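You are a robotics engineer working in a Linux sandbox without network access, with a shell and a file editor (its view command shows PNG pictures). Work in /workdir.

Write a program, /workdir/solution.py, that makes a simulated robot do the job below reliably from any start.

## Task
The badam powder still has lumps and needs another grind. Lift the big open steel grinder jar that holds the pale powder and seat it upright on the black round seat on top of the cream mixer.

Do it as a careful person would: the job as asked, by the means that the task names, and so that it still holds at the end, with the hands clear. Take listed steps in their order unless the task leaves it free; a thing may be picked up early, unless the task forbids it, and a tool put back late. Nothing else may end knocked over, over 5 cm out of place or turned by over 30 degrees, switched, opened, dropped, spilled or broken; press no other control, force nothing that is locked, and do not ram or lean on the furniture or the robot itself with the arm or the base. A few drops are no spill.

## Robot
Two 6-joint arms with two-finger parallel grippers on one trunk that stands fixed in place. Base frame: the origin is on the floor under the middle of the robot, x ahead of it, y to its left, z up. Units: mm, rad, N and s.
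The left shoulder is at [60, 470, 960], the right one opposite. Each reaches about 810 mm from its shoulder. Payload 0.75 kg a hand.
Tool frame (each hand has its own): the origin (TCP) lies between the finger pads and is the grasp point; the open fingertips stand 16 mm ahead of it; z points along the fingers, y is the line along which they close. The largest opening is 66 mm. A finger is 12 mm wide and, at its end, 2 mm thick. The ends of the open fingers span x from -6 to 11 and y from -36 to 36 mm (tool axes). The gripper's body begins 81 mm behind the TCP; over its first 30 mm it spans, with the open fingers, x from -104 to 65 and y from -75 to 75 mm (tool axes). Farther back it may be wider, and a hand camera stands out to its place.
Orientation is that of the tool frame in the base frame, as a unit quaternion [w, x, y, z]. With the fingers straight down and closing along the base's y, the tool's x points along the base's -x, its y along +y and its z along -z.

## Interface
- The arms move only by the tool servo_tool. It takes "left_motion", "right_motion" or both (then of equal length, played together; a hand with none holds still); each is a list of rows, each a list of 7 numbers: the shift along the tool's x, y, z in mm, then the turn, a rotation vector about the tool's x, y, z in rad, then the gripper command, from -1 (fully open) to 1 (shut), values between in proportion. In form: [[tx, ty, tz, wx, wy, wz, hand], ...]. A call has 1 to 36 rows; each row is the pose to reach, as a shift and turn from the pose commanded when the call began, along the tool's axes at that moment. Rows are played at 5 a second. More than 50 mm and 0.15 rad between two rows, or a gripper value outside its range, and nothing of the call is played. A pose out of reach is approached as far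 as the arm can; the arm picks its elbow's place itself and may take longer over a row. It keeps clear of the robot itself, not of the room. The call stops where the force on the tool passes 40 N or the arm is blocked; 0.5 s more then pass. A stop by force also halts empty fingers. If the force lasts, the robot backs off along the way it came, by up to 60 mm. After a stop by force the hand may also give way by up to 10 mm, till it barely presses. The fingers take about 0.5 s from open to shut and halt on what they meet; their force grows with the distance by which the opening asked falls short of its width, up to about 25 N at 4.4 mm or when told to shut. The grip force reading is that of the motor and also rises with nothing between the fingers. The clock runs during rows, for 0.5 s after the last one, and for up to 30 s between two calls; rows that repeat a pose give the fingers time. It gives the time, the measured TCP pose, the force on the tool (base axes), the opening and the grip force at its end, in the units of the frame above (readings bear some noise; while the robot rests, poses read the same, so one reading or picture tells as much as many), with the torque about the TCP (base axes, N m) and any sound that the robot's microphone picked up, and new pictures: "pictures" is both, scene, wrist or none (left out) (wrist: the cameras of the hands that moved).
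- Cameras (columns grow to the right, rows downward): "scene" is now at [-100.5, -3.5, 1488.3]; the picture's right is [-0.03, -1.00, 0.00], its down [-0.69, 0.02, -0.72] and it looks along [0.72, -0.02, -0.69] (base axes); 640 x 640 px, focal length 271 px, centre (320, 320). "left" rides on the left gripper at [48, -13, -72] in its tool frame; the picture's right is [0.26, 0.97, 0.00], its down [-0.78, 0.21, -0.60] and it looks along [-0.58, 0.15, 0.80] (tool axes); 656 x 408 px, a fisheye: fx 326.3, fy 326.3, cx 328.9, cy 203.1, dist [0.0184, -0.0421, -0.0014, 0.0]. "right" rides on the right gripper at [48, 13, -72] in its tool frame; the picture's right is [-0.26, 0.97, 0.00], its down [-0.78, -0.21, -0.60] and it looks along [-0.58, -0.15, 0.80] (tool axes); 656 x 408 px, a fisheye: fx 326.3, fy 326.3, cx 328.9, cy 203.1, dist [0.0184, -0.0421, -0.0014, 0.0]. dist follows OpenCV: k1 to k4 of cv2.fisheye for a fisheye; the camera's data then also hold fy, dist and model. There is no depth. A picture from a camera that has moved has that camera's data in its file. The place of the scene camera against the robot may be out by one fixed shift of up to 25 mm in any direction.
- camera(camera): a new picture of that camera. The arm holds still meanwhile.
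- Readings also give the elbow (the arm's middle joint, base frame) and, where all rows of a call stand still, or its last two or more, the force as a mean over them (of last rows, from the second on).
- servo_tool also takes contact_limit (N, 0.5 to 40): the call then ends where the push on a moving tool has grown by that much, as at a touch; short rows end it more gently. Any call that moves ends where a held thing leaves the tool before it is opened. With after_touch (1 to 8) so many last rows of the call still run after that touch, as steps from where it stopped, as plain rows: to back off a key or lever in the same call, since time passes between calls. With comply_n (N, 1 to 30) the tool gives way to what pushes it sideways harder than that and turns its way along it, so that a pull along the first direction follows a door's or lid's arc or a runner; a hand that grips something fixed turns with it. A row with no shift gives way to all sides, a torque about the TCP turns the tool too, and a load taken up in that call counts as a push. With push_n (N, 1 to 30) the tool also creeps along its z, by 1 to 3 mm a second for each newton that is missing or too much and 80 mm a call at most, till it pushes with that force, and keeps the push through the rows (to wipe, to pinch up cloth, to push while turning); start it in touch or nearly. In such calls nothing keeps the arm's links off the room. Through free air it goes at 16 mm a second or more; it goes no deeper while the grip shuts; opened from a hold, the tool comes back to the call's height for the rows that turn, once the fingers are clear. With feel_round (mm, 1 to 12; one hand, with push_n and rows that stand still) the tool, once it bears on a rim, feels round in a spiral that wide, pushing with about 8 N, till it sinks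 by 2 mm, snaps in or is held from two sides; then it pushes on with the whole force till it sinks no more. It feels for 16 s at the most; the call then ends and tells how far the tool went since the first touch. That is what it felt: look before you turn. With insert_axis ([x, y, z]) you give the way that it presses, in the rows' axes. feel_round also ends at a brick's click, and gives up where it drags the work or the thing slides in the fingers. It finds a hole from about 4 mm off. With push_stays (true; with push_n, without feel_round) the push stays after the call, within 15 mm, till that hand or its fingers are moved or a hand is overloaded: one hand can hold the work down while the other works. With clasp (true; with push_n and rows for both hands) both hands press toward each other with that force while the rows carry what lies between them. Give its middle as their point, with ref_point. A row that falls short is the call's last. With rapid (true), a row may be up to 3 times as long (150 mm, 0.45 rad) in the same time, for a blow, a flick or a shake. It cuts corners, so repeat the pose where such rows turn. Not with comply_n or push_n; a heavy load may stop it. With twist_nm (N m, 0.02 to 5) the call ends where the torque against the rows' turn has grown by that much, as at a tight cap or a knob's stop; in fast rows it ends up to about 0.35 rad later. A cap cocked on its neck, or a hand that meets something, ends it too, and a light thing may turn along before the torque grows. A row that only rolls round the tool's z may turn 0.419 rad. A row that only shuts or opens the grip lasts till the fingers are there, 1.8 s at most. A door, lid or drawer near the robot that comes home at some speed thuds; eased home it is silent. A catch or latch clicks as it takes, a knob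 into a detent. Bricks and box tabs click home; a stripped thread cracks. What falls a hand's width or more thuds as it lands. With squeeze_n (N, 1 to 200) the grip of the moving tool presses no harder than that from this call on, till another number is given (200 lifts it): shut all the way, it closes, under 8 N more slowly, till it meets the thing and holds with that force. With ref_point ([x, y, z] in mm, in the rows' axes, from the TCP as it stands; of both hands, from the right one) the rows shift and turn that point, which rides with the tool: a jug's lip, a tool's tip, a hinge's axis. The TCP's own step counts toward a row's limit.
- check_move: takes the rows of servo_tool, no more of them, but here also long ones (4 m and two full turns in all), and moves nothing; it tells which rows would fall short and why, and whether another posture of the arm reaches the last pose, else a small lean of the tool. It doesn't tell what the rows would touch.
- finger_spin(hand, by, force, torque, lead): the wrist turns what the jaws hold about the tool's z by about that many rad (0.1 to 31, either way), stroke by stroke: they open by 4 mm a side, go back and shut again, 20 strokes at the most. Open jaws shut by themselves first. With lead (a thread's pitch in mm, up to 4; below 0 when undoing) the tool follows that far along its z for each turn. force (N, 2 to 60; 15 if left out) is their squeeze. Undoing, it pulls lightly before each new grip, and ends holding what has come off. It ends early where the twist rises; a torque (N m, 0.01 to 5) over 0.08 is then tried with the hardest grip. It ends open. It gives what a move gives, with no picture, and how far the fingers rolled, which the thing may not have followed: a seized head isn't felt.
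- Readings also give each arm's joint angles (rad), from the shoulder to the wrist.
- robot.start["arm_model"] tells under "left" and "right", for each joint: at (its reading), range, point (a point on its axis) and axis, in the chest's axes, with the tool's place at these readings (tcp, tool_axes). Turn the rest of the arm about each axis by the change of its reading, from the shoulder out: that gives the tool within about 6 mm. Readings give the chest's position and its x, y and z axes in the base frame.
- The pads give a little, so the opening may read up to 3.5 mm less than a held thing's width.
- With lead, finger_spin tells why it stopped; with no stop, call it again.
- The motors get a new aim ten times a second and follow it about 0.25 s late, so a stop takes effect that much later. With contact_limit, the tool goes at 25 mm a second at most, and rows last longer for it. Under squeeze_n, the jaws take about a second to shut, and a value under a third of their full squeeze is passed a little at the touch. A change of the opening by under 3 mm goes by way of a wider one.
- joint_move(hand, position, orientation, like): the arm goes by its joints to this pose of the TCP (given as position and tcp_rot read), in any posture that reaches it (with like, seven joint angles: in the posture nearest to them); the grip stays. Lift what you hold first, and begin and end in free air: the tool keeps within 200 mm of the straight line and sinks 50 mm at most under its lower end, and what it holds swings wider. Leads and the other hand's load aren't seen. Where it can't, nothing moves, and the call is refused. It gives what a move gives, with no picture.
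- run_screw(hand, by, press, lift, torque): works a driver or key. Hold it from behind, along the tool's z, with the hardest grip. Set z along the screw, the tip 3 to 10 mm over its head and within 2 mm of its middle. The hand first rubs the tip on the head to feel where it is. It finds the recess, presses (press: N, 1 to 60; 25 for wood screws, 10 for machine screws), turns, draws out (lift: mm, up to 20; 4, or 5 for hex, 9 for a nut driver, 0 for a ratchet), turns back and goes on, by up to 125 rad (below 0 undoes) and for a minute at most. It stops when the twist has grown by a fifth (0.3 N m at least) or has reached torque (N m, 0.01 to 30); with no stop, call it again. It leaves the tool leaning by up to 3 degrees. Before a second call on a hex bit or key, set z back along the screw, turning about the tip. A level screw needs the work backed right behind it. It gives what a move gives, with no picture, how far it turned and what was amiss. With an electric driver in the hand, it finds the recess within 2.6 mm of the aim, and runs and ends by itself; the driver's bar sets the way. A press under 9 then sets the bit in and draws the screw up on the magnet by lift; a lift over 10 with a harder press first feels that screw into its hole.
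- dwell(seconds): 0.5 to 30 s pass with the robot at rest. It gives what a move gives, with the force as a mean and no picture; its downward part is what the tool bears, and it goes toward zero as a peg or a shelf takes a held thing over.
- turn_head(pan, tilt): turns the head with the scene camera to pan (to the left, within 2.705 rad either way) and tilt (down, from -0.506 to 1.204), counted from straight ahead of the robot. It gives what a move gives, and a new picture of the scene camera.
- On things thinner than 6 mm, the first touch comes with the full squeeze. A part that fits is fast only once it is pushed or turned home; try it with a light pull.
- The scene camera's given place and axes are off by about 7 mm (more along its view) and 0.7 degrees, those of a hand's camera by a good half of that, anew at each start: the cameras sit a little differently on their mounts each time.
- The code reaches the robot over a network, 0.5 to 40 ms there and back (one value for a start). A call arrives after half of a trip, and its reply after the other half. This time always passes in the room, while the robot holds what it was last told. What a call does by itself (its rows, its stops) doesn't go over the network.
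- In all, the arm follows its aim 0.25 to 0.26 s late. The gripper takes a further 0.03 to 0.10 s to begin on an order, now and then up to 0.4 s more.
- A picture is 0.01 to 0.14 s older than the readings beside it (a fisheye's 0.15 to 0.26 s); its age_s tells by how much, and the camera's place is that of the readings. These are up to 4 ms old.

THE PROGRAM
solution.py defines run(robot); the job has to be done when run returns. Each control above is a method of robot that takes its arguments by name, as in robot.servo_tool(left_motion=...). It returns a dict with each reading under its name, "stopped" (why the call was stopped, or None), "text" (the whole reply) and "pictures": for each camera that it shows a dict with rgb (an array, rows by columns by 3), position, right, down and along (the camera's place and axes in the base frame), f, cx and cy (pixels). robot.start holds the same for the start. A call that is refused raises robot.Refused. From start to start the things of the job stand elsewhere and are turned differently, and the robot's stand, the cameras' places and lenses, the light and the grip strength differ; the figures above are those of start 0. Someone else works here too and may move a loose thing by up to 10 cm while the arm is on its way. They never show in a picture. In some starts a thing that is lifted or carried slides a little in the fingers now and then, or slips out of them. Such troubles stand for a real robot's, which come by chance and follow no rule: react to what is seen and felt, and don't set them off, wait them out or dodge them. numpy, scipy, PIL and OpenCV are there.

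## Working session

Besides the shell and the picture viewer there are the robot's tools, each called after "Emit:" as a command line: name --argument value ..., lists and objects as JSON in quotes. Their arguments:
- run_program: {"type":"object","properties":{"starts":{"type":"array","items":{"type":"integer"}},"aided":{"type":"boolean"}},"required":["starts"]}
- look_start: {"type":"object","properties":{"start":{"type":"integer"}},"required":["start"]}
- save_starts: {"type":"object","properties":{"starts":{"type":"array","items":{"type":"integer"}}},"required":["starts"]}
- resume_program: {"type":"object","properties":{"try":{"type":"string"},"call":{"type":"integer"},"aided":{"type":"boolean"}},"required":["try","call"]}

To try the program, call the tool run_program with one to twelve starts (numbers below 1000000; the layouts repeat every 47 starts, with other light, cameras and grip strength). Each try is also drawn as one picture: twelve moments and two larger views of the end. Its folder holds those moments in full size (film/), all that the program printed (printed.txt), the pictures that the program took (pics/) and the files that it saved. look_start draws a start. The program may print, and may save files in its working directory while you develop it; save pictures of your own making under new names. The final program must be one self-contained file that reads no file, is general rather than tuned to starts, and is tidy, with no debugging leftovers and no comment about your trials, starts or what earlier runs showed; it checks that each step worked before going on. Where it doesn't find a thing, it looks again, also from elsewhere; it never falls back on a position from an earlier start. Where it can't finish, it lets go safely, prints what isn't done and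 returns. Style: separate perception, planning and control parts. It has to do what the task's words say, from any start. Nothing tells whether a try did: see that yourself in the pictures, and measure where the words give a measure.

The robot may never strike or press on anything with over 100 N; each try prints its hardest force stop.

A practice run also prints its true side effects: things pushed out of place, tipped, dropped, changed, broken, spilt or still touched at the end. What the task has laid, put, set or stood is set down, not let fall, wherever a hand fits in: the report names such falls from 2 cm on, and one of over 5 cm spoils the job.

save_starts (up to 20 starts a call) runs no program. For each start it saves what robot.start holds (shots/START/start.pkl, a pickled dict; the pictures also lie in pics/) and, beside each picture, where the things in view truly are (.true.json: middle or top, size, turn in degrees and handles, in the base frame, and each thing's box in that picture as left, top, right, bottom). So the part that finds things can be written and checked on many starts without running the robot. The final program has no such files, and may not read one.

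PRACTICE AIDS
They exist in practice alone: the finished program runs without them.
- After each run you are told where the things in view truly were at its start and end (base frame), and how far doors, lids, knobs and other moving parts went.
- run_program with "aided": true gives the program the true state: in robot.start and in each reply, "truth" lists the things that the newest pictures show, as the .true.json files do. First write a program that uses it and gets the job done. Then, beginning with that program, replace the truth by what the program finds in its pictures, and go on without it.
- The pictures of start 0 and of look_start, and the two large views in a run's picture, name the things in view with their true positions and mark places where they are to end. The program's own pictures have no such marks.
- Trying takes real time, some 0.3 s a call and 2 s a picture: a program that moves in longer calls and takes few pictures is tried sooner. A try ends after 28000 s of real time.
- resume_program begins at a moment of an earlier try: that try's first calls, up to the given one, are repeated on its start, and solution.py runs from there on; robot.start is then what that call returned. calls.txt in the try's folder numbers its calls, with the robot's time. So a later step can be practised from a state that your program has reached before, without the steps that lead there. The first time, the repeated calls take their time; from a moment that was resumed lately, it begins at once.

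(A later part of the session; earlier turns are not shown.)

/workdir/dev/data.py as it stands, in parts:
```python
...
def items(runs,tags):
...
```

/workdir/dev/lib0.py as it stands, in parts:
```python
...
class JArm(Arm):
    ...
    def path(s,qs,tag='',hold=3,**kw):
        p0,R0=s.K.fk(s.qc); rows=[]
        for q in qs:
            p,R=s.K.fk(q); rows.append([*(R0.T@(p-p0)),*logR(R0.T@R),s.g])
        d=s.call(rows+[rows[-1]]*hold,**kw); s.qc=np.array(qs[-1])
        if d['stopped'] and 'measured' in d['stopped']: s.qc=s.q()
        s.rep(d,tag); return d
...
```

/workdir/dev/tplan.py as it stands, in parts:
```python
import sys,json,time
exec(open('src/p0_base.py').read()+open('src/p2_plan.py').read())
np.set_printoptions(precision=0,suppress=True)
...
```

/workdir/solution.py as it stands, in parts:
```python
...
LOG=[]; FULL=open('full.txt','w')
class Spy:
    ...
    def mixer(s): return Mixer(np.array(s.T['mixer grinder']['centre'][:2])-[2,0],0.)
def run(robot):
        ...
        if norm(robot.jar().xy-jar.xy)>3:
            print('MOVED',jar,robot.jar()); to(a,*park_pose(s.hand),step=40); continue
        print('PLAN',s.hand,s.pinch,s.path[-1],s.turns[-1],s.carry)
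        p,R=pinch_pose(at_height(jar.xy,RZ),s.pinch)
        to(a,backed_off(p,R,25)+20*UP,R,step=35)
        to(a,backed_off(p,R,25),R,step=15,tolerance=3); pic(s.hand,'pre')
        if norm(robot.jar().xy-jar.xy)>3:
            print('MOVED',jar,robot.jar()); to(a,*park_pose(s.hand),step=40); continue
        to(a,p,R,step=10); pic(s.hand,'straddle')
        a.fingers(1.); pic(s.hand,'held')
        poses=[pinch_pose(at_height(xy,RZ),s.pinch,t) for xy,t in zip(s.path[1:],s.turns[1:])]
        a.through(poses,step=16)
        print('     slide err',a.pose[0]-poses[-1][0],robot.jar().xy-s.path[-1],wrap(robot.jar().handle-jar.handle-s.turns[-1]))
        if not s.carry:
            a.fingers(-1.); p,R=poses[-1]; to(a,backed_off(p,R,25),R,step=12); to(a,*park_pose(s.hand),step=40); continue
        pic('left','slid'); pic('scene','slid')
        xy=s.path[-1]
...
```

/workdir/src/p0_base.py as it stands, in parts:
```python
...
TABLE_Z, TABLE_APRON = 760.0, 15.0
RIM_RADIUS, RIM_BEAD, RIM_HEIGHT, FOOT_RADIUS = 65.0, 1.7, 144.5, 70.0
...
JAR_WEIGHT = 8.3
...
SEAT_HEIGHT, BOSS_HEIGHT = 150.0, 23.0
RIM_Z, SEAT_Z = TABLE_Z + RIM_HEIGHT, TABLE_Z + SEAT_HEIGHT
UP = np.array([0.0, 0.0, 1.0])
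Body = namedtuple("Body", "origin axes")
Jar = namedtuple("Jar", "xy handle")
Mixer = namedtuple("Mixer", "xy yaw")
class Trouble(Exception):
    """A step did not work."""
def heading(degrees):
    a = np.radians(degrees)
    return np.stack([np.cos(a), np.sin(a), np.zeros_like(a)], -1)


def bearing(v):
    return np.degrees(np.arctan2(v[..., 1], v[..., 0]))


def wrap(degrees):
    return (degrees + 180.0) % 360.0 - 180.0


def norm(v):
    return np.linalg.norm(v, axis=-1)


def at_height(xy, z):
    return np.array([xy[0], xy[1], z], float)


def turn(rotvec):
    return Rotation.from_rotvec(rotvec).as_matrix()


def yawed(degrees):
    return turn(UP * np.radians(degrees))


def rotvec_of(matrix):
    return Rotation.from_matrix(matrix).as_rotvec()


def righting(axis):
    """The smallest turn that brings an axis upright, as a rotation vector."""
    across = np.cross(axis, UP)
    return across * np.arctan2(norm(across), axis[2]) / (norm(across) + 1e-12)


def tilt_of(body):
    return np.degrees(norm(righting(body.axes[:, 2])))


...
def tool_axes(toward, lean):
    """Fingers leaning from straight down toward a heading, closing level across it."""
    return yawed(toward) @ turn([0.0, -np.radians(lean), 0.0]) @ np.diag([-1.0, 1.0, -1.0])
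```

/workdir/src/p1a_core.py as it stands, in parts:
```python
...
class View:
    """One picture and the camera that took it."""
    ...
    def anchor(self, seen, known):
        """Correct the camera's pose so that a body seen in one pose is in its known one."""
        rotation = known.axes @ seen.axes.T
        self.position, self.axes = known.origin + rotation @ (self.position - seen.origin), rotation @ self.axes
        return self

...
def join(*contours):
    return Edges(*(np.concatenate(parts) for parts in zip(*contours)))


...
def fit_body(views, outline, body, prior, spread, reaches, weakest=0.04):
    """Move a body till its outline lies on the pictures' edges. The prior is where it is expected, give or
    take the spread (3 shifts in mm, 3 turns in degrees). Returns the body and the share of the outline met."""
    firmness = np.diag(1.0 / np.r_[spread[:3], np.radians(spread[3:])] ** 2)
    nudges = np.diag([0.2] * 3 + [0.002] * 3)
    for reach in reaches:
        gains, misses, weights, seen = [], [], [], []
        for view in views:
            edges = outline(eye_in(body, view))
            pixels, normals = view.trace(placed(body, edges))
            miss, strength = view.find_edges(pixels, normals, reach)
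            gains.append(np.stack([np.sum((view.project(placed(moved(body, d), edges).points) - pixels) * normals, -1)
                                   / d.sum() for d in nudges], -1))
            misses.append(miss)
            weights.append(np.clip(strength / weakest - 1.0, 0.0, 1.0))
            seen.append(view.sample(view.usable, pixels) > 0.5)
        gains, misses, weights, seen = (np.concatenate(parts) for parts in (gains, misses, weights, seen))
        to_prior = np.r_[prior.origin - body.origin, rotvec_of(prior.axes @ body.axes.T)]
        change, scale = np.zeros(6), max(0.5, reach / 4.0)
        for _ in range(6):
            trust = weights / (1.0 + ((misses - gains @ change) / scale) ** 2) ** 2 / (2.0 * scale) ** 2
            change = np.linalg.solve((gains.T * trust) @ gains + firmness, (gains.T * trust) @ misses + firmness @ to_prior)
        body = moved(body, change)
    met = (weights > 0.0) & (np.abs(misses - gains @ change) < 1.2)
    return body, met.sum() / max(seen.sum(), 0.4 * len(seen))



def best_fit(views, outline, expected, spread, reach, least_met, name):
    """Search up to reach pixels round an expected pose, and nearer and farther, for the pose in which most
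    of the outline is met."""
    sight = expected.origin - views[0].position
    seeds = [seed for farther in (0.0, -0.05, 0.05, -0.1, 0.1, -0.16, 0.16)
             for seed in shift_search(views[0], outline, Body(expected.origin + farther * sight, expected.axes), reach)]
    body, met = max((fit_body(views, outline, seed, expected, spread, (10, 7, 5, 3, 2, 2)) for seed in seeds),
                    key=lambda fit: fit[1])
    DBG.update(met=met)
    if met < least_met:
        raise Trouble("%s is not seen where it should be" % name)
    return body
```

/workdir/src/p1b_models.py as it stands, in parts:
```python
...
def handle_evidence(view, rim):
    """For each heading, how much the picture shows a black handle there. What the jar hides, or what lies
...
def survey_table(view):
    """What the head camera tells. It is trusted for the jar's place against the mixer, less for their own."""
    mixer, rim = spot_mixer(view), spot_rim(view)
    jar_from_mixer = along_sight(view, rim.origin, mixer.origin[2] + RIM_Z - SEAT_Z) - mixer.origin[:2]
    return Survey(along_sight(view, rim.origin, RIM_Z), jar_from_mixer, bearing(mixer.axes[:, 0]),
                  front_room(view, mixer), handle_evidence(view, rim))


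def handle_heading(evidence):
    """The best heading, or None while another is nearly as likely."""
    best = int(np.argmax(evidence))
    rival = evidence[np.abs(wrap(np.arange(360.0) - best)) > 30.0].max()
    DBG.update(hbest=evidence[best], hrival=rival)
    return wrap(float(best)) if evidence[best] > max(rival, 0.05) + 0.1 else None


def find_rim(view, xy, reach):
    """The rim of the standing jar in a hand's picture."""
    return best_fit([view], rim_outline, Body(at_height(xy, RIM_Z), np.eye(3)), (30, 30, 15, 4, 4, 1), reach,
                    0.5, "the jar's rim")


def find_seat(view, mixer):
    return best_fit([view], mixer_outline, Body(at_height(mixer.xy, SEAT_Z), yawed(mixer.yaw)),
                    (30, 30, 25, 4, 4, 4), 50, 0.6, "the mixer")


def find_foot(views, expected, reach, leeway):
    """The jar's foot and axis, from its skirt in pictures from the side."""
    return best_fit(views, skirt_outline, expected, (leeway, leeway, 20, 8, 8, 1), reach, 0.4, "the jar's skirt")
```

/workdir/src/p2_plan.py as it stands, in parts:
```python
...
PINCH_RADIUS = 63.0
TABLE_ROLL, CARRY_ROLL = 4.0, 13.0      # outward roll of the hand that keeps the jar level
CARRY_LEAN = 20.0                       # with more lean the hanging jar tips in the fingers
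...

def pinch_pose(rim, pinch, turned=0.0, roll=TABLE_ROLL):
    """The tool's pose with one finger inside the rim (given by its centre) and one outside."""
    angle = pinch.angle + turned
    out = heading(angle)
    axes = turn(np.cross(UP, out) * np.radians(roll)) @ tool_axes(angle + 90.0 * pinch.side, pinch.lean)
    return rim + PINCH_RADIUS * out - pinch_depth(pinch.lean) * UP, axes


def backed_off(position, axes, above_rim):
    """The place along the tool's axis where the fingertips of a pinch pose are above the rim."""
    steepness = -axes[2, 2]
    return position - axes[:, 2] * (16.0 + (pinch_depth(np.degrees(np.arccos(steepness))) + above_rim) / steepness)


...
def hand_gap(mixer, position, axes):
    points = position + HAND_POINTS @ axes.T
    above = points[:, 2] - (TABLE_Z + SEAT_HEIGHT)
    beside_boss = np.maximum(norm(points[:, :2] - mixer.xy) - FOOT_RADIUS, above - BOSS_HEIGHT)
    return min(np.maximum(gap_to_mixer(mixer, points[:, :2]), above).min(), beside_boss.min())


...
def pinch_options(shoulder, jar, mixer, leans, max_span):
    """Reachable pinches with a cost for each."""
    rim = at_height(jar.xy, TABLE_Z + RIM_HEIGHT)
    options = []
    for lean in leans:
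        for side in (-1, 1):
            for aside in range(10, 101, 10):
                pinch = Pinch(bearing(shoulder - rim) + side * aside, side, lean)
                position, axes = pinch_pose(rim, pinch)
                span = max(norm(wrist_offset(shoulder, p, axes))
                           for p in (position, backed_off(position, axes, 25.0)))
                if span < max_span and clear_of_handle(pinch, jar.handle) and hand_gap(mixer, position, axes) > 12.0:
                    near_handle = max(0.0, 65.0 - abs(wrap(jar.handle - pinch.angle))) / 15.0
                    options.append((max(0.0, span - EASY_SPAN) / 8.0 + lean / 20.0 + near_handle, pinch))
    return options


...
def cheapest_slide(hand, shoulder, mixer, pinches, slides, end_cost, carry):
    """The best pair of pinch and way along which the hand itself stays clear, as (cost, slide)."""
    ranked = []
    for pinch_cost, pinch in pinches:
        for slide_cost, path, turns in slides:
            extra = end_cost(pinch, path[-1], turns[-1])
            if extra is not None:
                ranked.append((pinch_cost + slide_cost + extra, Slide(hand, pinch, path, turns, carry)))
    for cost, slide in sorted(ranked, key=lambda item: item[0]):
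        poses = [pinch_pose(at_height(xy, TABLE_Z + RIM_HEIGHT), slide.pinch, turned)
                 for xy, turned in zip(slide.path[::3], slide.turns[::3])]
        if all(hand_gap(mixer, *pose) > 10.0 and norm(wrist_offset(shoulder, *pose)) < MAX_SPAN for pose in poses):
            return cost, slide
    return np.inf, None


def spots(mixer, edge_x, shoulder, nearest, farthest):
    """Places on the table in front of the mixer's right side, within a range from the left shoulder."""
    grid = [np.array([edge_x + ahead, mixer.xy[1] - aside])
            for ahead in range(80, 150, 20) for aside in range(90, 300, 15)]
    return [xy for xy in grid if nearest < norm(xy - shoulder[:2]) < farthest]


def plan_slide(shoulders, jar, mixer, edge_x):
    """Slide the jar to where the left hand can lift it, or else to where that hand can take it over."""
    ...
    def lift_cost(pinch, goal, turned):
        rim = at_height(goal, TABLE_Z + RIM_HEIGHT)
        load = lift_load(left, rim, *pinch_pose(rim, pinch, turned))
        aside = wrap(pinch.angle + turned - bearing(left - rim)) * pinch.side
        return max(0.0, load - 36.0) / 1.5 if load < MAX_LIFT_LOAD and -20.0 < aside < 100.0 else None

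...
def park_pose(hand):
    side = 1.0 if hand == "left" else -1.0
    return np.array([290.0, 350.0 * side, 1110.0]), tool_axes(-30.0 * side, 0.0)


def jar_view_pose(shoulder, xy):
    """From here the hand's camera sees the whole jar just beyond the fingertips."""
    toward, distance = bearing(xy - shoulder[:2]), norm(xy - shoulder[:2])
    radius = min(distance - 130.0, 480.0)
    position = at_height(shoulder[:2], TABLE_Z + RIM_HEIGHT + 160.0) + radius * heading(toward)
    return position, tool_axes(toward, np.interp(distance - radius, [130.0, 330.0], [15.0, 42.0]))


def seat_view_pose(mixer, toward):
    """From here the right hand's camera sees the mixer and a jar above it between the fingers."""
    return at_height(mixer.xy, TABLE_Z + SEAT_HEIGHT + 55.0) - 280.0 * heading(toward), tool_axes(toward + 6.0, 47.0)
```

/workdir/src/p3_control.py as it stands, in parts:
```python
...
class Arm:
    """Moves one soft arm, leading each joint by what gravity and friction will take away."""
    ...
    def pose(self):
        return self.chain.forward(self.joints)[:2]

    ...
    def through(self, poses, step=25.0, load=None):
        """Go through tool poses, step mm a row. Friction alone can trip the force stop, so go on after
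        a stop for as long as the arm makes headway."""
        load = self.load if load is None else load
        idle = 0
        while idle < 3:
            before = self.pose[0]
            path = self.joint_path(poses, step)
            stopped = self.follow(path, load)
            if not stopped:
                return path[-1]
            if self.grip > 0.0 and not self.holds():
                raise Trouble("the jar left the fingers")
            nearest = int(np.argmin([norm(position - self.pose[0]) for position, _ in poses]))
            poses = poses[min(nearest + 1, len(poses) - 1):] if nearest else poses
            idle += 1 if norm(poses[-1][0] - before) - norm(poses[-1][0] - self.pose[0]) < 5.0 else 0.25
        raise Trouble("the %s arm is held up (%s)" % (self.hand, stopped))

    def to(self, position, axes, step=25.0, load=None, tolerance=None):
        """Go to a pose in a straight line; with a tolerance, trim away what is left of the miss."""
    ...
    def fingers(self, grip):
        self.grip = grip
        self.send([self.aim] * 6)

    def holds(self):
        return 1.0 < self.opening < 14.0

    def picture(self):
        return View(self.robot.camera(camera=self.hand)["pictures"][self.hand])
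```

```bash
cd /workdir; python - <<'E'
s=open('src/p1a_core.py').read()
s=s.replace('''                    key=lambda fit: fit[1])
    DBG''','''                    key=lambda fit: fit[1] - 0.02 * norm((fit[0].origin - expected.origin) / spread[:3]) ** 2)
    DBG''')
open('src/p1a_core.py','w').write(s)

s=open('src/p2_plan.py').read()
s=s.replace("TABLE_ROLL, CARRY_ROLL = 4.0, 13.0      # outward roll of the hand that keeps the jar level","PINCH_ROLL = 4.0                        # outward roll of the hand that lays the fingers along the wall\nDROOP = 9.0                             # how far the lifted jar's weight prises it round in the fingers")
s=s.replace("def pinch_pose(rim, pinch, turned=0.0, roll=TABLE_ROLL):","def pinch_pose(rim, pinch, turned=0.0):").replace("np.radians(roll))","np.radians(PINCH_ROLL))")
s=s.replace("at_height(jar.xy, TABLE_Z + RIM_HEIGHT)","at_height(jar.xy, RIM_Z)").replace("at_height(xy, TABLE_Z + RIM_HEIGHT)","at_height(xy, RIM_Z)").replace("at_height(goal, TABLE_Z + RIM_HEIGHT)","at_height(goal, RIM_Z)").replace("TABLE_Z + RIM_HEIGHT + 160.0","RIM_Z + 160.0").replace("(TABLE_Z + SEAT_HEIGHT)","SEAT_Z")
a=s.index("def seat_view_pose")
s=s[:a]+'''def side_view_pose(xy, toward):
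    """From here the right hand's camera sees a place between its fingers, from the table up to a carried jar."""
    return at_height(xy, SEAT_Z + 55.0) - 280.0 * heading(toward), tool_axes(toward + 6.0, 47.0)


def seating_turn(shoulder, mixer, slide):
    """How far to turn the jar on its way to the seat, so that the arm need not stretch."""
    return wrap(bearing(shoulder[:2] - mixer.xy) + 32.0 * slide.pinch.side - slide.pinch.angle - slide.turns[-1])


class Hold:
    """How the jar rides in a hand, from the tool's pose and the jar's at one moment."""

    def __init__(self, pose, jar):
        position, axes = pose
        self.foot, self.axis = (jar.origin - position) @ axes, jar.axes[:, 2] @ axes
        self.upright_axes = turn(righting(jar.axes[:, 2])) @ axes

    @property
    def bite(self):
        """How far the rim is above the tool's centre point."""
        return RIM_HEIGHT + self.foot @ self.axis

    def jar_at(self, pose):
        position, axes = pose
        return Body(position + axes @ self.foot, turn(-righting(axes @ self.axis)))

    def pose_for(self, foot, turned=0.0):
        """The tool's pose that has the jar upright with its foot at a point."""
        axes = yawed(turned) @ self.upright_axes
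        return foot - axes @ self.foot, axes

    def drooping(self, pose):
        """The hold to be expected once the jar hangs in the fingers."""
        jar, position = self.jar_at(pose), pose[0]
        droop = turn(-np.cross(UP, heading(bearing(position - jar.origin))) * np.radians(DROOP))
        return Hold(pose, Body(position + droop @ (jar.origin - position), droop @ jar.axes))
'''
open('src/p2_plan.py','w').write(s)

s=open('src/p3_control.py').read()
s=s.replace('''["pictures"][self.hand])''','''["pictures"][self.hand], self.hand)''')
s=s.replace('''    def holds(self):''','''    def park(self):
        position, axes = park_pose(self.hand)
        if norm(position - self.pose[0]) > 30.0:
            self.to(position, axes, step=40.0)

    def holds(self):''')
open('src/p3_control.py','w').write(s)
E
cat > src/p4_job.py <<'E'


# ======================================================================================================
# The job
# ======================================================================================================

HEAD_POSES = ((0.15, 0.8), (-0.15, 0.9), (0.4, 0.7))
SEAT_VIEWS = (22.0, 58.0)               # headings of the right hand's looks at the seat
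CARRY_Z, READY_Z = SEAT_Z + BOSS_HEIGHT + 35.0, SEAT_Z + BOSS_HEIGHT + 12.0     # heights of the jar's foot
MAX_ROUNDS = 14


class Job:
    def __init__(self, robot):
        self.robot = robot
        readings = dict(robot.start)
        self.arms = {hand: Arm(robot, hand, readings) for hand in ("left", "right")}
        self.left, self.right = self.arms["left"], self.arms["right"]
        self.mixer = None
        self.busy_arm = None        # the arm whose fingers are at the rim
        self.hold = None
        self.stand = None           # where the jar's foot stood before it was lifted
        self.regrips = 0

    # ---- finding the jar

    def survey(self):
        for pan, tilt in HEAD_POSES:
            try:
                return survey_table(View(self.robot.turn_head(pan=pan, tilt=tilt)["pictures"]["scene"]))
            except Trouble as trouble:
                missing = trouble
        raise missing

    def see_rim(self, arm, xy, reach):
        """The rim as a hand sees it. It is known to be level, which shows how the hand truly leans.
        Returns the rim's centre, the turn from the hand's reading to its true lean, and the view."""
        view = arm.picture()
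        rim = find_rim(view, xy, reach)
        levelling, position = turn(righting(rim.axes[:, 2])), arm.pose[0]
        centre = position + levelling @ (rim.origin - position)
        NOTE("rim", arm, centre, levelling)
        return centre, levelling, view.anchor(rim, Body(centre, levelling @ rim.axes))

    def locate(self):
        """Find the jar, its handle, the mixer and the table's edge. Returns the jar and the edge's x."""
        for arm in self.arms.values():
            arm.park()
        survey = self.survey()
        evidence = survey.handle_evidence
        for arm in self.arms.values():
            arm.to(*jar_view_pose(arm.chain.shoulder, survey.jar_xy), step=40.0)
            centre, _, view = self.see_rim(arm, survey.jar_xy, 70)
            evidence = evidence + handle_evidence(view, Body(centre, np.eye(3)))
            handle = handle_heading(evidence)
            if handle is not None:
                break
            arm.park()
        else:
            handle = wrap(float(np.argmax(evidence)))
        if norm(self.survey().jar_xy - survey.jar_xy) > 6.0:
            raise Trouble("the jar was moved while it was looked for")
        self.mixer = Mixer(centre[:2] - survey.jar_from_mixer, survey.mixer_yaw)
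        NOTE("located", Jar(centre[:2], handle), self.mixer, survey.front_room)
        return Jar(centre[:2], handle), self.mixer.xy[0] - survey.front_room

    # ---- on the table

    def aim_at_rim(self, arm, jar, pinch):
        """Look at the rim from just above the pinch; returns its centre and the pose to pinch it in."""
        position, axes = pinch_pose(at_height(jar.xy, RIM_Z), pinch)
        for higher in (20.0, 50.0):
            arm.to(backed_off(position, axes, 25.0) + higher * UP, axes, step=35.0)
            try:
                centre, levelling, _ = self.see_rim(arm, jar.xy, 70)
                break
            except Trouble as trouble:
                missing = trouble
        else:
            raise missing
        if norm(centre[:2] - jar.xy) > 25.0 or abs(centre[2] - RIM_Z) > 20.0:
            raise Trouble("the jar is no longer where it was")
        self.mixer = Mixer(self.mixer.xy + 0.5 * (centre[:2] - jar.xy), self.mixer.yaw)
        return centre, (pinch_pose(centre, pinch)[0], levelling.T @ axes)

    def pinch(self, arm, jar, pinch):
        centre, (position, axes) = self.aim_at_rim(arm, jar, pinch)
        arm.to(backed_off(position, axes, 25.0), axes, step=15.0, tolerance=3.0)
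        self.busy_arm = arm
        arm.to(position, axes, step=10.0)
        NOTE("straddle", arm, position)
        if (position - arm.pose[0]) @ axes[:, 2] > 8.0:
            raise Trouble("the fingers did not get down over the rim")
        arm.fingers(1.0)
        if not arm.holds():
            raise Trouble("the fingers did not close on the rim")
        self.hold = Hold((position, axes), Body(centre - RIM_HEIGHT * UP, np.eye(3)))
        return centre - RIM_HEIGHT * UP

    def slide(self, arm, foot, slide):
        drift = np.outer(np.linspace(1.0, 0.5, len(slide.path)), foot[:2] - slide.path[0])
        poses = [self.hold.pose_for(at_height(xy, foot[2]), turned) for xy, turned in zip(slide.path + drift, slide.turns)]
        arm.through(poses[1:], step=16.0)
        NOTE("slid", arm, poses[-1][0])
        if not arm.holds() or norm(arm.pose[0] - poses[-1][0]) > 25.0:
            raise Trouble("the jar did not slide along")
        self.hold = Hold(poses[-1], self.hold.jar_at(poses[-1]))

    def let_go(self):
        """Open the fingers and draw them off the rim."""
        arm = self.busy_arm
        arm.load = 0.0
        arm.fingers(-1.0)
        position, axes = arm.pose
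        arm.to(backed_off(position, axes, 30.0), axes, step=12.0)
        self.busy_arm = self.hold = self.stand = None

    # ---- in the air

    def check_grip(self):
        if not self.left.holds():
            raise Trouble("the jar left the fingers")

    def see_jar(self, views, reach, leeway):
        """Measure the carried jar's pose and note how it now rides in the hand."""
        jar = find_foot(views, self.hold.jar_at(self.left.pose), reach, leeway)
        NOTE("jar", jar, self.hold.jar_at(self.left.pose), Hold(self.left.pose, jar).bite)
        self.hold = Hold(self.left.pose, jar)
        return jar

    def lift(self):
        """Raise the jar to carrying height while the right hand watches that it does not slide."""
        standing = Body(self.hold.jar_at(self.left.pose).origin, np.eye(3))
        self.right.to(*side_view_pose(standing.origin, 68.0), step=40.0)
        seen = find_foot([self.right.picture()], standing, 50, 25.0)
        NOTE("standing", seen, standing)
        least_bite = self.hold.bite - min(8.0 + 2.0 * self.regrips, 16.0)
        self.stand, self.hold = standing.origin, self.hold.drooping(self.left.pose)
        for z, tolerance in ((self.stand[2] + 25.0, None), (CARRY_Z, 6.0)):
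            self.left.to(*self.hold.pose_for(at_height(self.stand, z)), step=13.0, load=JAR_WEIGHT, tolerance=tolerance)
            self.check_grip()
            self.see_jar([self.right.picture().anchor(seen, standing)], 50, 15.0)
            if self.hold.bite < least_bite:
                self.regrips += 1
                raise Trouble("the jar slid in the fingers")

    def carry(self, slide):
        """Bring the jar over the seat, stopping a little short: the loaded arm moves best outward."""
        shoulder = self.left.chain.shoulder
        short = 5.0 * heading(bearing(shoulder[:2] - self.mixer.xy))
        self.right.park()
        self.left.through([self.hold.pose_for(at_height(self.stand, CARRY_Z)),
                           self.hold.pose_for(at_height(self.mixer.xy, CARRY_Z) + short,
                                              seating_turn(shoulder, self.mixer, slide))], step=14.0)
        self.check_grip()

    def set_down(self):
        """Take the jar back to where it stood and stand it there."""
        hold = Hold(self.left.pose, self.hold.jar_at(self.left.pose))
        foot = hold.jar_at(self.left.pose).origin
        if norm((foot - self.stand)[:2]) > 40.0:
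            self.right.park()
            self.left.through([hold.pose_for(at_height(xy, CARRY_Z)) for xy in (foot, self.stand)], step=10.0)
        self.left.to(*hold.pose_for(self.stand + 10.0 * UP), step=13.0)
        self.left.to(*hold.pose_for(self.stand - 8.0 * UP), step=5.0)
        self.left.to(*hold.pose_for(self.stand - 5.0 * UP), step=5.0, load=0.0)

    # ---- at the mixer

    def seat_views(self, headings):
        """Side pictures of the seat, each set right by the mixer in it."""
        views = []
        for toward in headings:
            position, axes = side_view_pose(self.mixer.xy, toward)
            if norm(position - self.right.pose[0]) > 20.0:
                self.right.to(position, axes, step=40.0)
            view = self.right.picture()
            views.append(view.anchor(find_seat(view, self.mixer), Body(self.seat, yawed(self.mixer.yaw))))
        return views

    @property
    def seat(self):
        return at_height(self.mixer.xy, SEAT_Z)

    def line_up(self):
        """Bring the jar's foot upright over the middle of the seat."""
        self.see_jar(self.seat_views(SEAT_VIEWS), 40, 20.0)
        for round_number in range(6):
            self.left.to(*self.hold.pose_for(at_height(self.seat, READY_Z)), step=5.0, tolerance=3.0)
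            self.check_grip()
            jar = self.see_jar(self.seat_views(SEAT_VIEWS[-1:]), 20, 5.0)
            if norm((jar.origin - self.seat)[:2]) < 3.0 + 0.6 * round_number and tilt_of(jar) < 4.0:
                return
        raise Trouble("the jar does not come to rest over the seat")

    def lower(self):
        """Lower the jar over the seat's boss; returns whether it went all the way down."""
        self.left.to(*self.hold.pose_for(self.seat - 4.0 * UP), step=4.0)
        jar = self.see_jar(self.seat_views(SEAT_VIEWS[-1:]), 30, 5.0)
        if jar.origin[2] > SEAT_Z + 12.0:
            return False
        self.left.to(*self.hold.pose_for(self.seat - 2.0 * UP), step=4.0, load=0.0)
        return True

    def put_on_seat(self):
        for _ in range(4):
            self.line_up()
            if self.lower():
                return self.let_go()
            self.left.to(*self.hold.pose_for(at_height(self.seat, CARRY_Z)), step=8.0)
            self.check_grip()
        raise Trouble("the jar does not go down on the seat")

    def is_seated(self):
        try:
            jar = find_foot(self.seat_views(SEAT_VIEWS[::-1]), Body(self.seat, np.eye(3)), 20, 8.0)
        except Trouble:
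            return False
        NOTE("final", jar, Body(self.seat, np.eye(3)))
        return norm(jar.origin - self.seat) < 7.0 and tilt_of(jar) < 3.0

    # ---- all in all

    def one_round(self):
        """Slide the jar nearer or, if the left hand can lift it, seat it. Returns whether it is seated."""
        jar, edge_x = self.locate()
        slide = plan_slide({hand: arm.chain.shoulder for hand, arm in self.arms.items()}, jar, self.mixer, edge_x)
        NOTE("plan", slide.hand, slide.pinch, slide.path[-1], slide.turns[-1], slide.carry)
        arm = self.arms[slide.hand]
        (self.right if arm is self.left else self.left).park()
        self.slide(arm, self.pinch(arm, jar, slide.pinch), slide)
        if not slide.carry:
            self.let_go()
            return False
        self.lift()
        self.carry(slide)
        self.put_on_seat()
        self.left.park()
        return self.is_seated()

    def make_safe(self):
        """Stand the jar down if it is in the air, and let go of it."""
        if self.stand is not None and self.left.opening > 1.0:
            self.set_down()
        if self.busy_arm:
            self.let_go()

    def run(self):
        last_trouble = "the jar is not on the seat"
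        for _ in range(MAX_ROUNDS):
            try:
                if self.one_round():
                    self.right.park()
                    return
            except Trouble as trouble:
                last_trouble = trouble
                print("Starting over: %s." % trouble)
                self.make_safe()
        raise Trouble(last_trouble)


def run(robot):
    try:
        Job(robot).run()
        print("The jar is seated on the mixer.")
    except (Trouble, robot.Refused) as trouble:
        print("Not done, the jar is not seated on the mixer: %s." % trouble)
E
cat > src/p5_debug.py <<'E'


import json, time
np.set_printoptions(precision=1,suppress=True,linewidth=200)
DBG={}; LOG=[]; FULL=open('full.txt','w'); SPY=[]
def fmt(x):
    if isinstance(x,Body): return 'Body(%s tilt %s)'%(x.origin,np.degrees(righting(x.axes[:,2]))[:2])
    if isinstance(x,Arm): return '%s@%s w%.1f'%(x.hand,x.pose[0],x.opening)
    if isinstance(x,np.ndarray) and x.shape==(3,3): return 'rot%s'%np.degrees(rotvec_of(x))
    if isinstance(x,tuple): return '('+' '.join(fmt(y) for y in x)+')'
    if isinstance(x,float): return '%.1f'%x
    return str(x)
def NOTE(tag,*a):
    s=SPY[0]; line='%d t%.0f %s '%(s.n,s.t,tag)+' '.join(fmt(x) for x in a)+' '+str({k:round(float(x),2) for k,x in DBG.items()})+s.true(); DBG.clear()
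    print(line,file=FULL,flush=True)
    if LOG and LOG[-1]['tag']=='?': LOG[-1]['tag']=tag; json.dump(LOG,open('log.json','w'))
class Spy:
    def __init__(s,r): s.r=r; s.start=r.start; s.T={}; s.n=0; s.t=0; s.note(r.start); s.Refused=r.Refused
    def note(s,d):
        for t in d.get('truth',[]): s.T[t['name']]=t
        s.pin=any(t['name']=='big grinder jar lid pin' for t in d.get('truth',[])); s.fresh=any(t['name']=='big grinder jar' for t in d.get('truth',[]))
    def true(s):
        t=s.T.get('big grinder jar')
        return '' if not t else ' | T%s %s yaw %.0f tilt %s'%('' if s.fresh else 'old',np.array(t['centre'])-26.5*heading(t['yaw'])-73*UP,t['yaw'],t['tilt'])
    def __getattr__(s,k):
        def f(**kw):
            d=getattr(s.r,k)(**kw); s.n+=1; s.note(d); s.t=d.get('time',s.t)
            if k=='servo_tool':
                h='left' if 'left_motion' in kw else 'right'
                print('   ',s.n,h[0],'t%.0f'%d['time'],np.array(d[h+'_position']),'F',np.array(d[h+'_wrist_force']).round(),'w',d[h+'_grip_width'],s.true(),d['stopped'] or '',file=FULL,flush=True)
            else:
                LOG.append(dict(call=s.n,camera=kw.get('camera','scene'),tag='?',T=dict(s.T),fresh=s.fresh,pin=s.pin)); json.dump(LOG,open('log.json','w'))
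            return d
        return f
_run=run; _init=Trouble.__init__
def _told(s,*a): _init(s,*a); NOTE('TROUBLE',*a)
Trouble.__init__=_told
def run(robot):
    SPY.append(Spy(robot)); _run(SPY[0]); NOTE('end')
E
cat > build.sh <<'E'
#!/bin/bash
cd /workdir/src
if [ "$1" = final ]; then cat p0_base.py p1a_core.py p1b_models.py p2_plan.py p3_control.py p4_job.py | grep -v -E '^\s*(DBG\.update|NOTE\()' > ../solution.py
else cat p0_base.py p1a_core.py p1b_models.py p2_plan.py p3_control.py p4_job.py p5_debug.py > ../solution.py; fi
python -m py_compile ../solution.py
E
chmod +x build.sh; ./build.sh; cat dev/tplan.py
```

```text
import sys,json,time
exec(open('src/p0_base.py').read()+open('src/p2_plan.py').read())
np.set_printoptions(precision=0,suppress=True)
SH={'left':np.array([60,470,960.]),'right':np.array([60,-470,960.])}
def lay(i):
    T={}
    for c in ('scene','left','right'):
        for t in json.load(open(f'shots/{i}/pics/000_{c}.true.json'))['things']: T[t['name']]=t
    j=T['big grinder jar']; return Jar((np.array(j['centre'])-26.5*heading(j['yaw']))[:2],j['yaw']),Mixer(np.array(T['mixer grinder']['centre'][:2])-[2,0],0.)
for i in range(20):
    jar,m=lay(i)
    for k in range(3):
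        t=time.time(); s=plan_slide(SH,jar,m,m.xy[0]-270)
        sh=SH[s.hand]; rim=at_height(jar.xy,904.5); r2=at_height(s.path[-1],904.5)
        print(i,jar.xy,round(jar.handle),s.hand,'aside %.0f lean %.0f'%(wrap(s.pinch.angle-bearing(sh-rim)),s.pinch.lean),'D %.0f'%norm(wrist_offset(sh,*pinch_pose(rim,s.pinch))),'goal',s.path[-1]-m.xy,'r %.0f'%norm(s.path[-1]-SH['left'][:2]),'turn',s.turns[-1],'load %.1f'%lift_load(sh,r2,*pinch_pose(r2,s.pinch,s.turns[-1])),'gap %.0f'%jar_gap(m,s.path,jar.handle+s.turns).min(),s.carry,'%.1fs'%(time.time()-t))
        if s.carry: break
        jar=Jar(s.path[-1],jar.handle+s.turns[-1])
```

```bash
cd /workdir; sed -i 's/m.xy\[0\]-270/m.xy[0]-250/' dev/tplan.py; python dev/tplan.py 2>&1 | cut -c1-150
```

```text
0 [471. -34.] -60 right aside -80 lean 20 D 534 goal [-140. -225.] r 608 turn 0.0 load 54.9 gap 80 False 0.6s
0 [440.  -5.] -60 left aside -40 lean 20 D 518 goal [-140. -180.] r 574 turn 0.0 load 50.0 gap 42 False 0.6s
0 [440.  40.] -60 left aside 90 lean 20 D 523 goal [-140. -195.] r 585 turn 0.0 load 53.9 gap 42 False 0.5s
1 [553.  14.] 135 left aside 100 lean 50 D 546 goal [-140. -270.] r 604 turn 0.0 load 53.4 gap 79 False 0.4s
1 [440.   0.] 135 left aside -60 lean 20 D 521 goal [-170. -150.] r 495 turn 15.0 load 41.5 gap 40 True 0.1s
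2 [470.  20.] -112 left aside 40 lean 20 D 519 goal [-170. -150.] r 461 turn 0.0 load 37.7 gap 38 True 0.2s
3 [442. -20.] -149 left aside -40 lean 20 D 531 goal [-170. -150.] r 500 turn 0.0 load 42.0 gap 40 True 0.1s
4 [486. -17.] -174 left aside -50 lean 30 D 533 goal [-120. -195.] r 598 turn 0.0 load 51.3 gap 45 False 0.3s
4 [460.  25.] -174 right aside 40 lean 20 D 546 goal [-120. -210.] r 610 turn 0.0 load 55.5 gap 45 False 0.2s
4 [460.  10.] -174 left aside -40 lean 20 D 520 goal [-120. -195.] r 598 turn 0.0 load 52.6 gap 45 False 0.3s
5 [512.  29.] -91 left aside 40 lean 20 D 541 goal [-170. -165.] r 472 turn 0.0 load 39.0 gap 40 True 0.2s
6 [482.  16.] 58 left aside 20 lean 20 D 539 goal [-170. -135.] r 484 turn 30.0 load 40.3 gap 31 True 0.1s
7 [458.  46.] -150 left aside -40 lean 20 D 492 goal [-170. -150.] r 461 turn 0.0 load 37.7 gap 36 True 0.1s
8 [635. -81.] -136 right aside -90 lean 50 D 550 goal [ -80. -225.] r 577 turn 0.0 load 57.7 gap 61 False 0.1s
8 [450.  45.] -136 left aside -40 lean 20 D 488 goal [-170. -150.] r 461 turn 0.0 load 37.7 gap 37 True 0.1s
9 [537. -13.] 69 right aside -50 lean 30 D 545 goal [-120. -270.] r 586 turn 0.0 load 50.0 gap 51 False 0.9s
9 [410.   0.] 69 left aside 30 lean 20 D 499 goal [-170. -135.] r 450 turn 15.0 load 36.4 gap 31 True 0.1s
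10 [474.  47.] -19 left aside -40 lean 20 D 503 goal [-170. -150.] r 495 turn 0.0 load 41.4 gap 40 True 0.1s
11 [436.  10.] -75 left aside 40 lean 20 D 505 goal [-170. -150.] r 500 turn 0.0 load 42.0 gap 37 True 0.1s
12 [570.  11.] -27 left aside 60 lean 40 D 545 goal [-140. -225.] r 608 turn 0.0 load 51.2 gap 43 False 0.3s
12 [440.  -5.] -27 left aside -40 lean 20 D 518 goal [-140. -180.] r 574 turn 0.0 load 50.0 gap 42 False 0.7s
12 [440.  40.] -27 left aside 90 lean 20 D 523 goal [-140. -195.] r 585 turn 0.0 load 53.9 gap 42 False 0.6s
13 [634. -50.] -170 right aside 70 lean 50 D 547 goal [-140. -270.] r 604 turn 0.0 load 49.8 gap 119 False 0.1s
13 [440.   0.] -170 left aside -40 lean 20 D 515 goal [-170. -150.] r 495 turn 0.0 load 41.4 gap 40 True 0.1s
14 [516. -32.] 85 right aside -50 lean 20 D 543 goal [-140. -225.] r 608 turn 45.0 load 54.0 gap 23 False 0.4s
14 [440.  -5.] 130 left aside -70 lean 20 D 532 goal [-120. -210.] r 610 turn 0.0 load 55.0 gap 58 False 0.4s
14 [460.  10.] 130 left aside 70 lean 20 D 534 goal [-140. -225.] r 608 turn 0.0 load 54.8 gap 58 False 0.3s
15 [ 596. -125.] -123 right aside -40 lean 20 D 547 goal [-140. -255.] r 603 turn 0.0 load 47.4 gap 108 False 0.2s
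15 [390. -35.] -123 left aside -40 lean 20 D 514 goal [-170. -150.] r 500 turn 0.0 load 42.0 gap 40 True 0.1s
16 [603. -55.] 73 right aside -60 lean 40 D 542 goal [-140. -255.] r 593 turn 0.0 load 52.3 gap 45 False 0.5s
16 [440.  15.] 73 left aside 50 lean 20 D 505 goal [-170. -120.] r 474 turn 0.0 load 39.1 gap 22 True 0.1s
17 [485. -38.] 30 right aside -70 lean 20 D 530 goal [-120. -225.] r 590 turn 0.0 load 52.4 gap 58 False 0.8s
17 [410.  -5.] 30 left aside -10 lean 20 D 519 goal [-170. -150.] r 500 turn -30.0 load 42.0 gap 40 True 0.0s
18 [644. -76.] -180 right aside 70 lean 50 D 540 goal [-140. -225.] r 608 turn 0.0 load 49.5 gap 79 False 0.1s
18 [440.  -5.] -180 left aside -40 lean 20 D 518 goal [-140. -180.] r 574 turn 0.0 load 50.0 gap 42 False 0.3s
18 [440.  40.] -180 right aside 40 lean 20 D 546 goal [-140. -195.] r 585 turn 0.0 load 55.4 gap 42 False 0.2s
19 [488.  20.] 7 left aside 40 lean 20 D 531 goal [-140. -195.] r 585 turn 0.0 load 51.2 gap 40 False 0.5s
19 [440.  25.] 7 left aside -40 lean 20 D 496 goal [-140. -180.] r 574 turn 0.0 load 50.0 gap 42 False 0.6s
19 [440.  40.] 7 right aside 40 lean 20 D 546 goal [-140. -195.] r 585 turn 0.0 load 55.4 gap 42 False 0.5s
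```

```bash
cd /workdir; python - <<'E'
s=open('src/p2_plan.py').read()
s=s.replace("for ahead in range(80, 150, 20)","for ahead in (60, 70, 80, 100, 120)")
s=s.replace("return max(0.0, load - 36.0) / 1.5 if load","near_edge = max(0.0, edge_x + 80.0 - goal[0]) / 15.0\n        return max(0.0, load - 36.0) / 1.5 + near_edge if load")
open('src/p2_plan.py','w').write(s)
E
python dev/tplan.py 2>&1 | cut -c1-150; ./build.sh
```

```text
0 [471. -34.] -60 left aside -40 lean 20 D 559 goal [-190.  -90.] r 474 turn 0.0 load 39.1 gap 27 True 0.1s
1 [553.  14.] 135 left aside 100 lean 50 D 546 goal [-160. -285.] r 604 turn 0.0 load 53.7 gap 79 False 0.5s
1 [420. -15.] 135 left aside 80 lean 20 D 539 goal [-190.  -90.] r 439 turn 0.0 load 36.2 gap 29 True 0.2s
2 [470.  20.] -112 left aside -30 lean 20 D 522 goal [-180. -135.] r 443 turn 0.0 load 35.9 gap 35 True 0.4s
3 [442. -20.] -149 left aside -40 lean 20 D 531 goal [-190. -120.] r 464 turn 0.0 load 38.0 gap 36 True 0.2s
4 [486. -17.] -174 left aside -40 lean 20 D 557 goal [-190. -120.] r 496 turn 0.0 load 41.5 gap 36 True 0.0s
5 [512.  29.] -91 left aside 40 lean 20 D 541 goal [-190. -150.] r 448 turn 0.0 load 36.3 gap 37 True 0.3s
6 [482.  16.] 58 left aside 30 lean 20 D 533 goal [-190. -105.] r 449 turn 15.0 load 36.4 gap 29 True 0.1s
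7 [458.  46.] -150 left aside -40 lean 20 D 492 goal [-180. -150.] r 455 turn 0.0 load 37.0 gap 40 True 0.3s
8 [635. -81.] -136 right aside -90 lean 50 D 550 goal [-100. -225.] r 563 turn 0.0 load 56.7 gap 66 False 0.1s
8 [430.  45.] -136 left aside -30 lean 20 D 477 goal [-180. -135.] r 443 turn 0.0 load 35.9 gap 37 True 0.3s
9 [537. -13.] 69 right aside -50 lean 30 D 545 goal [-120. -270.] r 586 turn 0.0 load 50.0 gap 51 False 0.9s
9 [410.   0.] 69 left aside 30 lean 20 D 499 goal [-170. -135.] r 450 turn 15.0 load 36.4 gap 31 True 0.2s
10 [474.  47.] -19 left aside -40 lean 20 D 503 goal [-190. -120.] r 460 turn 0.0 load 37.5 gap 36 True 0.2s
11 [436.  10.] -75 left aside -30 lean 20 D 508 goal [-190.  -90.] r 440 turn 0.0 load 35.6 gap 29 True 0.2s
12 [570.  11.] -27 left aside 60 lean 40 D 545 goal [-160. -240.] r 608 turn 0.0 load 51.3 gap 43 False 0.6s
12 [420. -20.] -27 left aside 50 lean 20 D 519 goal [-190.  -90.] r 474 turn 0.0 load 39.1 gap 29 True 0.1s
13 [634. -50.] -170 right aside 70 lean 50 D 547 goal [-160. -285.] r 604 turn 0.0 load 47.3 gap 134 False 0.1s
13 [420. -15.] -170 left aside -30 lean 20 D 517 goal [-190. -105.] r 449 turn 0.0 load 36.4 gap 34 True 0.2s
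14 [516. -32.] 85 right aside -50 lean 20 D 543 goal [-160. -240.] r 608 turn 30.0 load 50.5 gap 24 False 0.8s
14 [420. -20.] 115 left aside 60 lean 20 D 524 goal [-190.  -90.] r 474 turn 0.0 load 39.2 gap 29 True 0.1s
15 [ 596. -125.] -123 right aside -40 lean 20 D 547 goal [-160. -270.] r 605 turn 0.0 load 44.8 gap 127 False 0.3s
15 [370. -50.] -123 left aside 50 lean 20 D 517 goal [-190. -105.] r 452 turn 0.0 load 36.7 gap 34 True 0.2s
16 [603. -55.] 73 right aside -60 lean 40 D 542 goal [-150. -255.] r 586 turn 0.0 load 51.6 gap 49 False 0.8s
16 [430.  15.] 73 left aside 40 lean 20 D 497 goal [-190. -105.] r 449 turn 15.0 load 36.4 gap 34 True 0.1s
17 [485. -38.] 30 right aside -70 lean 20 D 530 goal [-150. -210.] r 560 turn 0.0 load 52.1 gap 42 False 1.3s
17 [380.  10.] 30 left aside 90 lean 20 D 510 goal [-190. -105.] r 452 turn -45.0 load 36.7 gap 33 True 0.1s
18 [644. -76.] -180 right aside 70 lean 50 D 540 goal [-160. -240.] r 608 turn 0.0 load 47.0 gap 95 False 0.1s
18 [420. -20.] -180 left aside -30 lean 20 D 521 goal [-190.  -90.] r 474 turn 0.0 load 39.1 gap 29 True 0.1s
19 [488.  20.] 7 left aside 70 lean 20 D 545 goal [-190.  -90.] r 474 turn -30.0 load 39.1 gap 29 True 0.1s
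```

Emit:
run_program --starts '[2,17]' --aided true

```text
start 2: the program ran to its end; ended at 83 s after 37 calls; force stops 0; side effects: none; picture: runs/025_start2/film.png
truly, at the start (base frame, mm): big grinder jar middle [460.0, -5.0, 833.0], turned -112.0 degrees; mixer jar seat top [530.0, 270.0, 910.0], turned 90.0 degrees; spice pot lid middle [355.0, -560.0, 844.0], turned 90.0 degrees; mixer motor coupler middle [530.0, 270.0, 932.0], turned to -0.0 degrees (shut 0.0, open 360.0); storage jar lid middle [360.0, -670.0, 879.0], turned 95.0 degrees; steel milk jug middle [366.0, -391.0, 828.0], turned -120.0 degrees; spice pot middle [355.0, -560.0, 804.0], turned 90.0 degrees; storage jar middle [360.0, -670.0, 821.0], turned 95.0 degrees; mixer grinder middle [532.0, 270.0, 847.0], turned 90.0 degrees; cardamom bowl middle [475.0, -565.0, 774.0], turned 90.0 degrees; storage jar lid middle [365.0, -800.0, 879.0], turned 105.0 degrees
truly, at the end (base frame, mm): big grinder jar middle [528.0, 243.0, 983.0], turned -95.0 degrees; steel milk jug middle [366.0, -391.0, 828.0], turned -120.0 degrees; spice pot lid middle [355.0, -560.0, 844.0], turned 90.0 degrees; flour sieve middle [365.0, -235.0, 784.0], turned 90.0 degrees; mixer grinder middle [532.0, 270.0, 847.0], turned 90.0 degrees; spice pot middle [355.0, -560.0, 804.0], turned 90.0 degrees; storage jar lid middle [360.0, -670.0, 879.0], turned 95.0 degrees; mixer grinder cord middle [451.0, 518.0, 784.0]; mixer grinder plug middle [500.0, 658.0, 930.0], turned 0.0 degrees; cardamom bowl middle [475.0, -565.0, 774.0], turned 90.0 degrees; storage jar middle [360.0, -670.0, 821.0], turned 95.0 degrees
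truly, parts that move: mixer motor coupler turns from 0 (shut) to 360 (open) degrees: -0 at the start, -0 to -0 on the way, -0 at the end; mixer seat pin slides from 0 (shut) to 3 (open) mm: -0 at the start, -0 to -0 on the way, -0 at the end; dial turns from 0 (shut) to 355 (open) degrees: 0 at the start, 0 to 0 on the way, 0 at the end; socket switch turns from -9 (shut) to 9 (open) degrees: 9 at the start, 9 to 9 on the way, 9 at the end
The jar is seated on the mixer.

start 17: the program ran to its end; ended at 88 s after 40 calls; force stops 0; side effects: none; picture: runs/025_start17/film.png
truly, at the start (base frame, mm): big grinder jar middle [508.0, -25.0, 833.0], turned 30.0 degrees; mixer jar seat top [530.0, 220.0, 910.0], turned 90.0 degrees; mixer seat pin middle [462.0, 220.0, 910.0], slid to -0.0 (shut 0.0, open 3.0); mixer motor coupler middle [530.0, 220.0, 932.0], turned to -0.0 degrees (shut 0.0, open 360.0); mixer grinder middle [532.0, 220.0, 847.0], turned 90.0 degrees; flour sieve middle [365.0, -285.0, 784.0], turned 90.0 degrees
truly, at the end (base frame, mm): big grinder jar middle [549.0, 238.0, 983.0], turned 47.0 degrees; steel milk jug middle [366.0, -441.0, 828.0], turned -120.0 degrees; big grinder jar lid pin middle [594.0, 284.0, 1053.0], slid to -0.0 (shut 0.0, open 3.0); flour sieve middle [365.0, -285.0, 784.0], turned 90.0 degrees; spice pot lid middle [355.0, -610.0, 844.0], turned 90.0 degrees; mixer grinder plug middle [500.0, 608.0, 930.0], turned 0.0 degrees; mixer grinder cord middle [451.0, 468.0, 784.0]; mixer grinder middle [532.0, 220.0, 847.0], turned 90.0 degrees; spice pot middle [355.0, -610.0, 804.0], turned 90.0 degrees; storage jar lid middle [360.0, -720.0, 879.0], turned 95.0 degrees
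truly, parts that move: mixer seat pin slides from 0 (shut) to 3 (open) mm: -0 at the start, -0 to -0 on the way, -0 at the end; mixer motor coupler turns from 0 (shut) to 360 (open) degrees: -0 at the start, -0 to -0 on the way, -0 at the end; socket switch turns from -9 (shut) to 9 (open) degrees: 9 at the start, 9 to 9 on the way, 9 at the end; big grinder jar lid pin slides from 0 (shut) to 3 (open) mm: -0 at the start, -0 to -0 on the way, -0 at the end; dial turns from 0 (shut) to 355 (open) degrees: 0 at the start, 0 to 0 on the way, 0 at the end
The jar is seated on the mixer.
```

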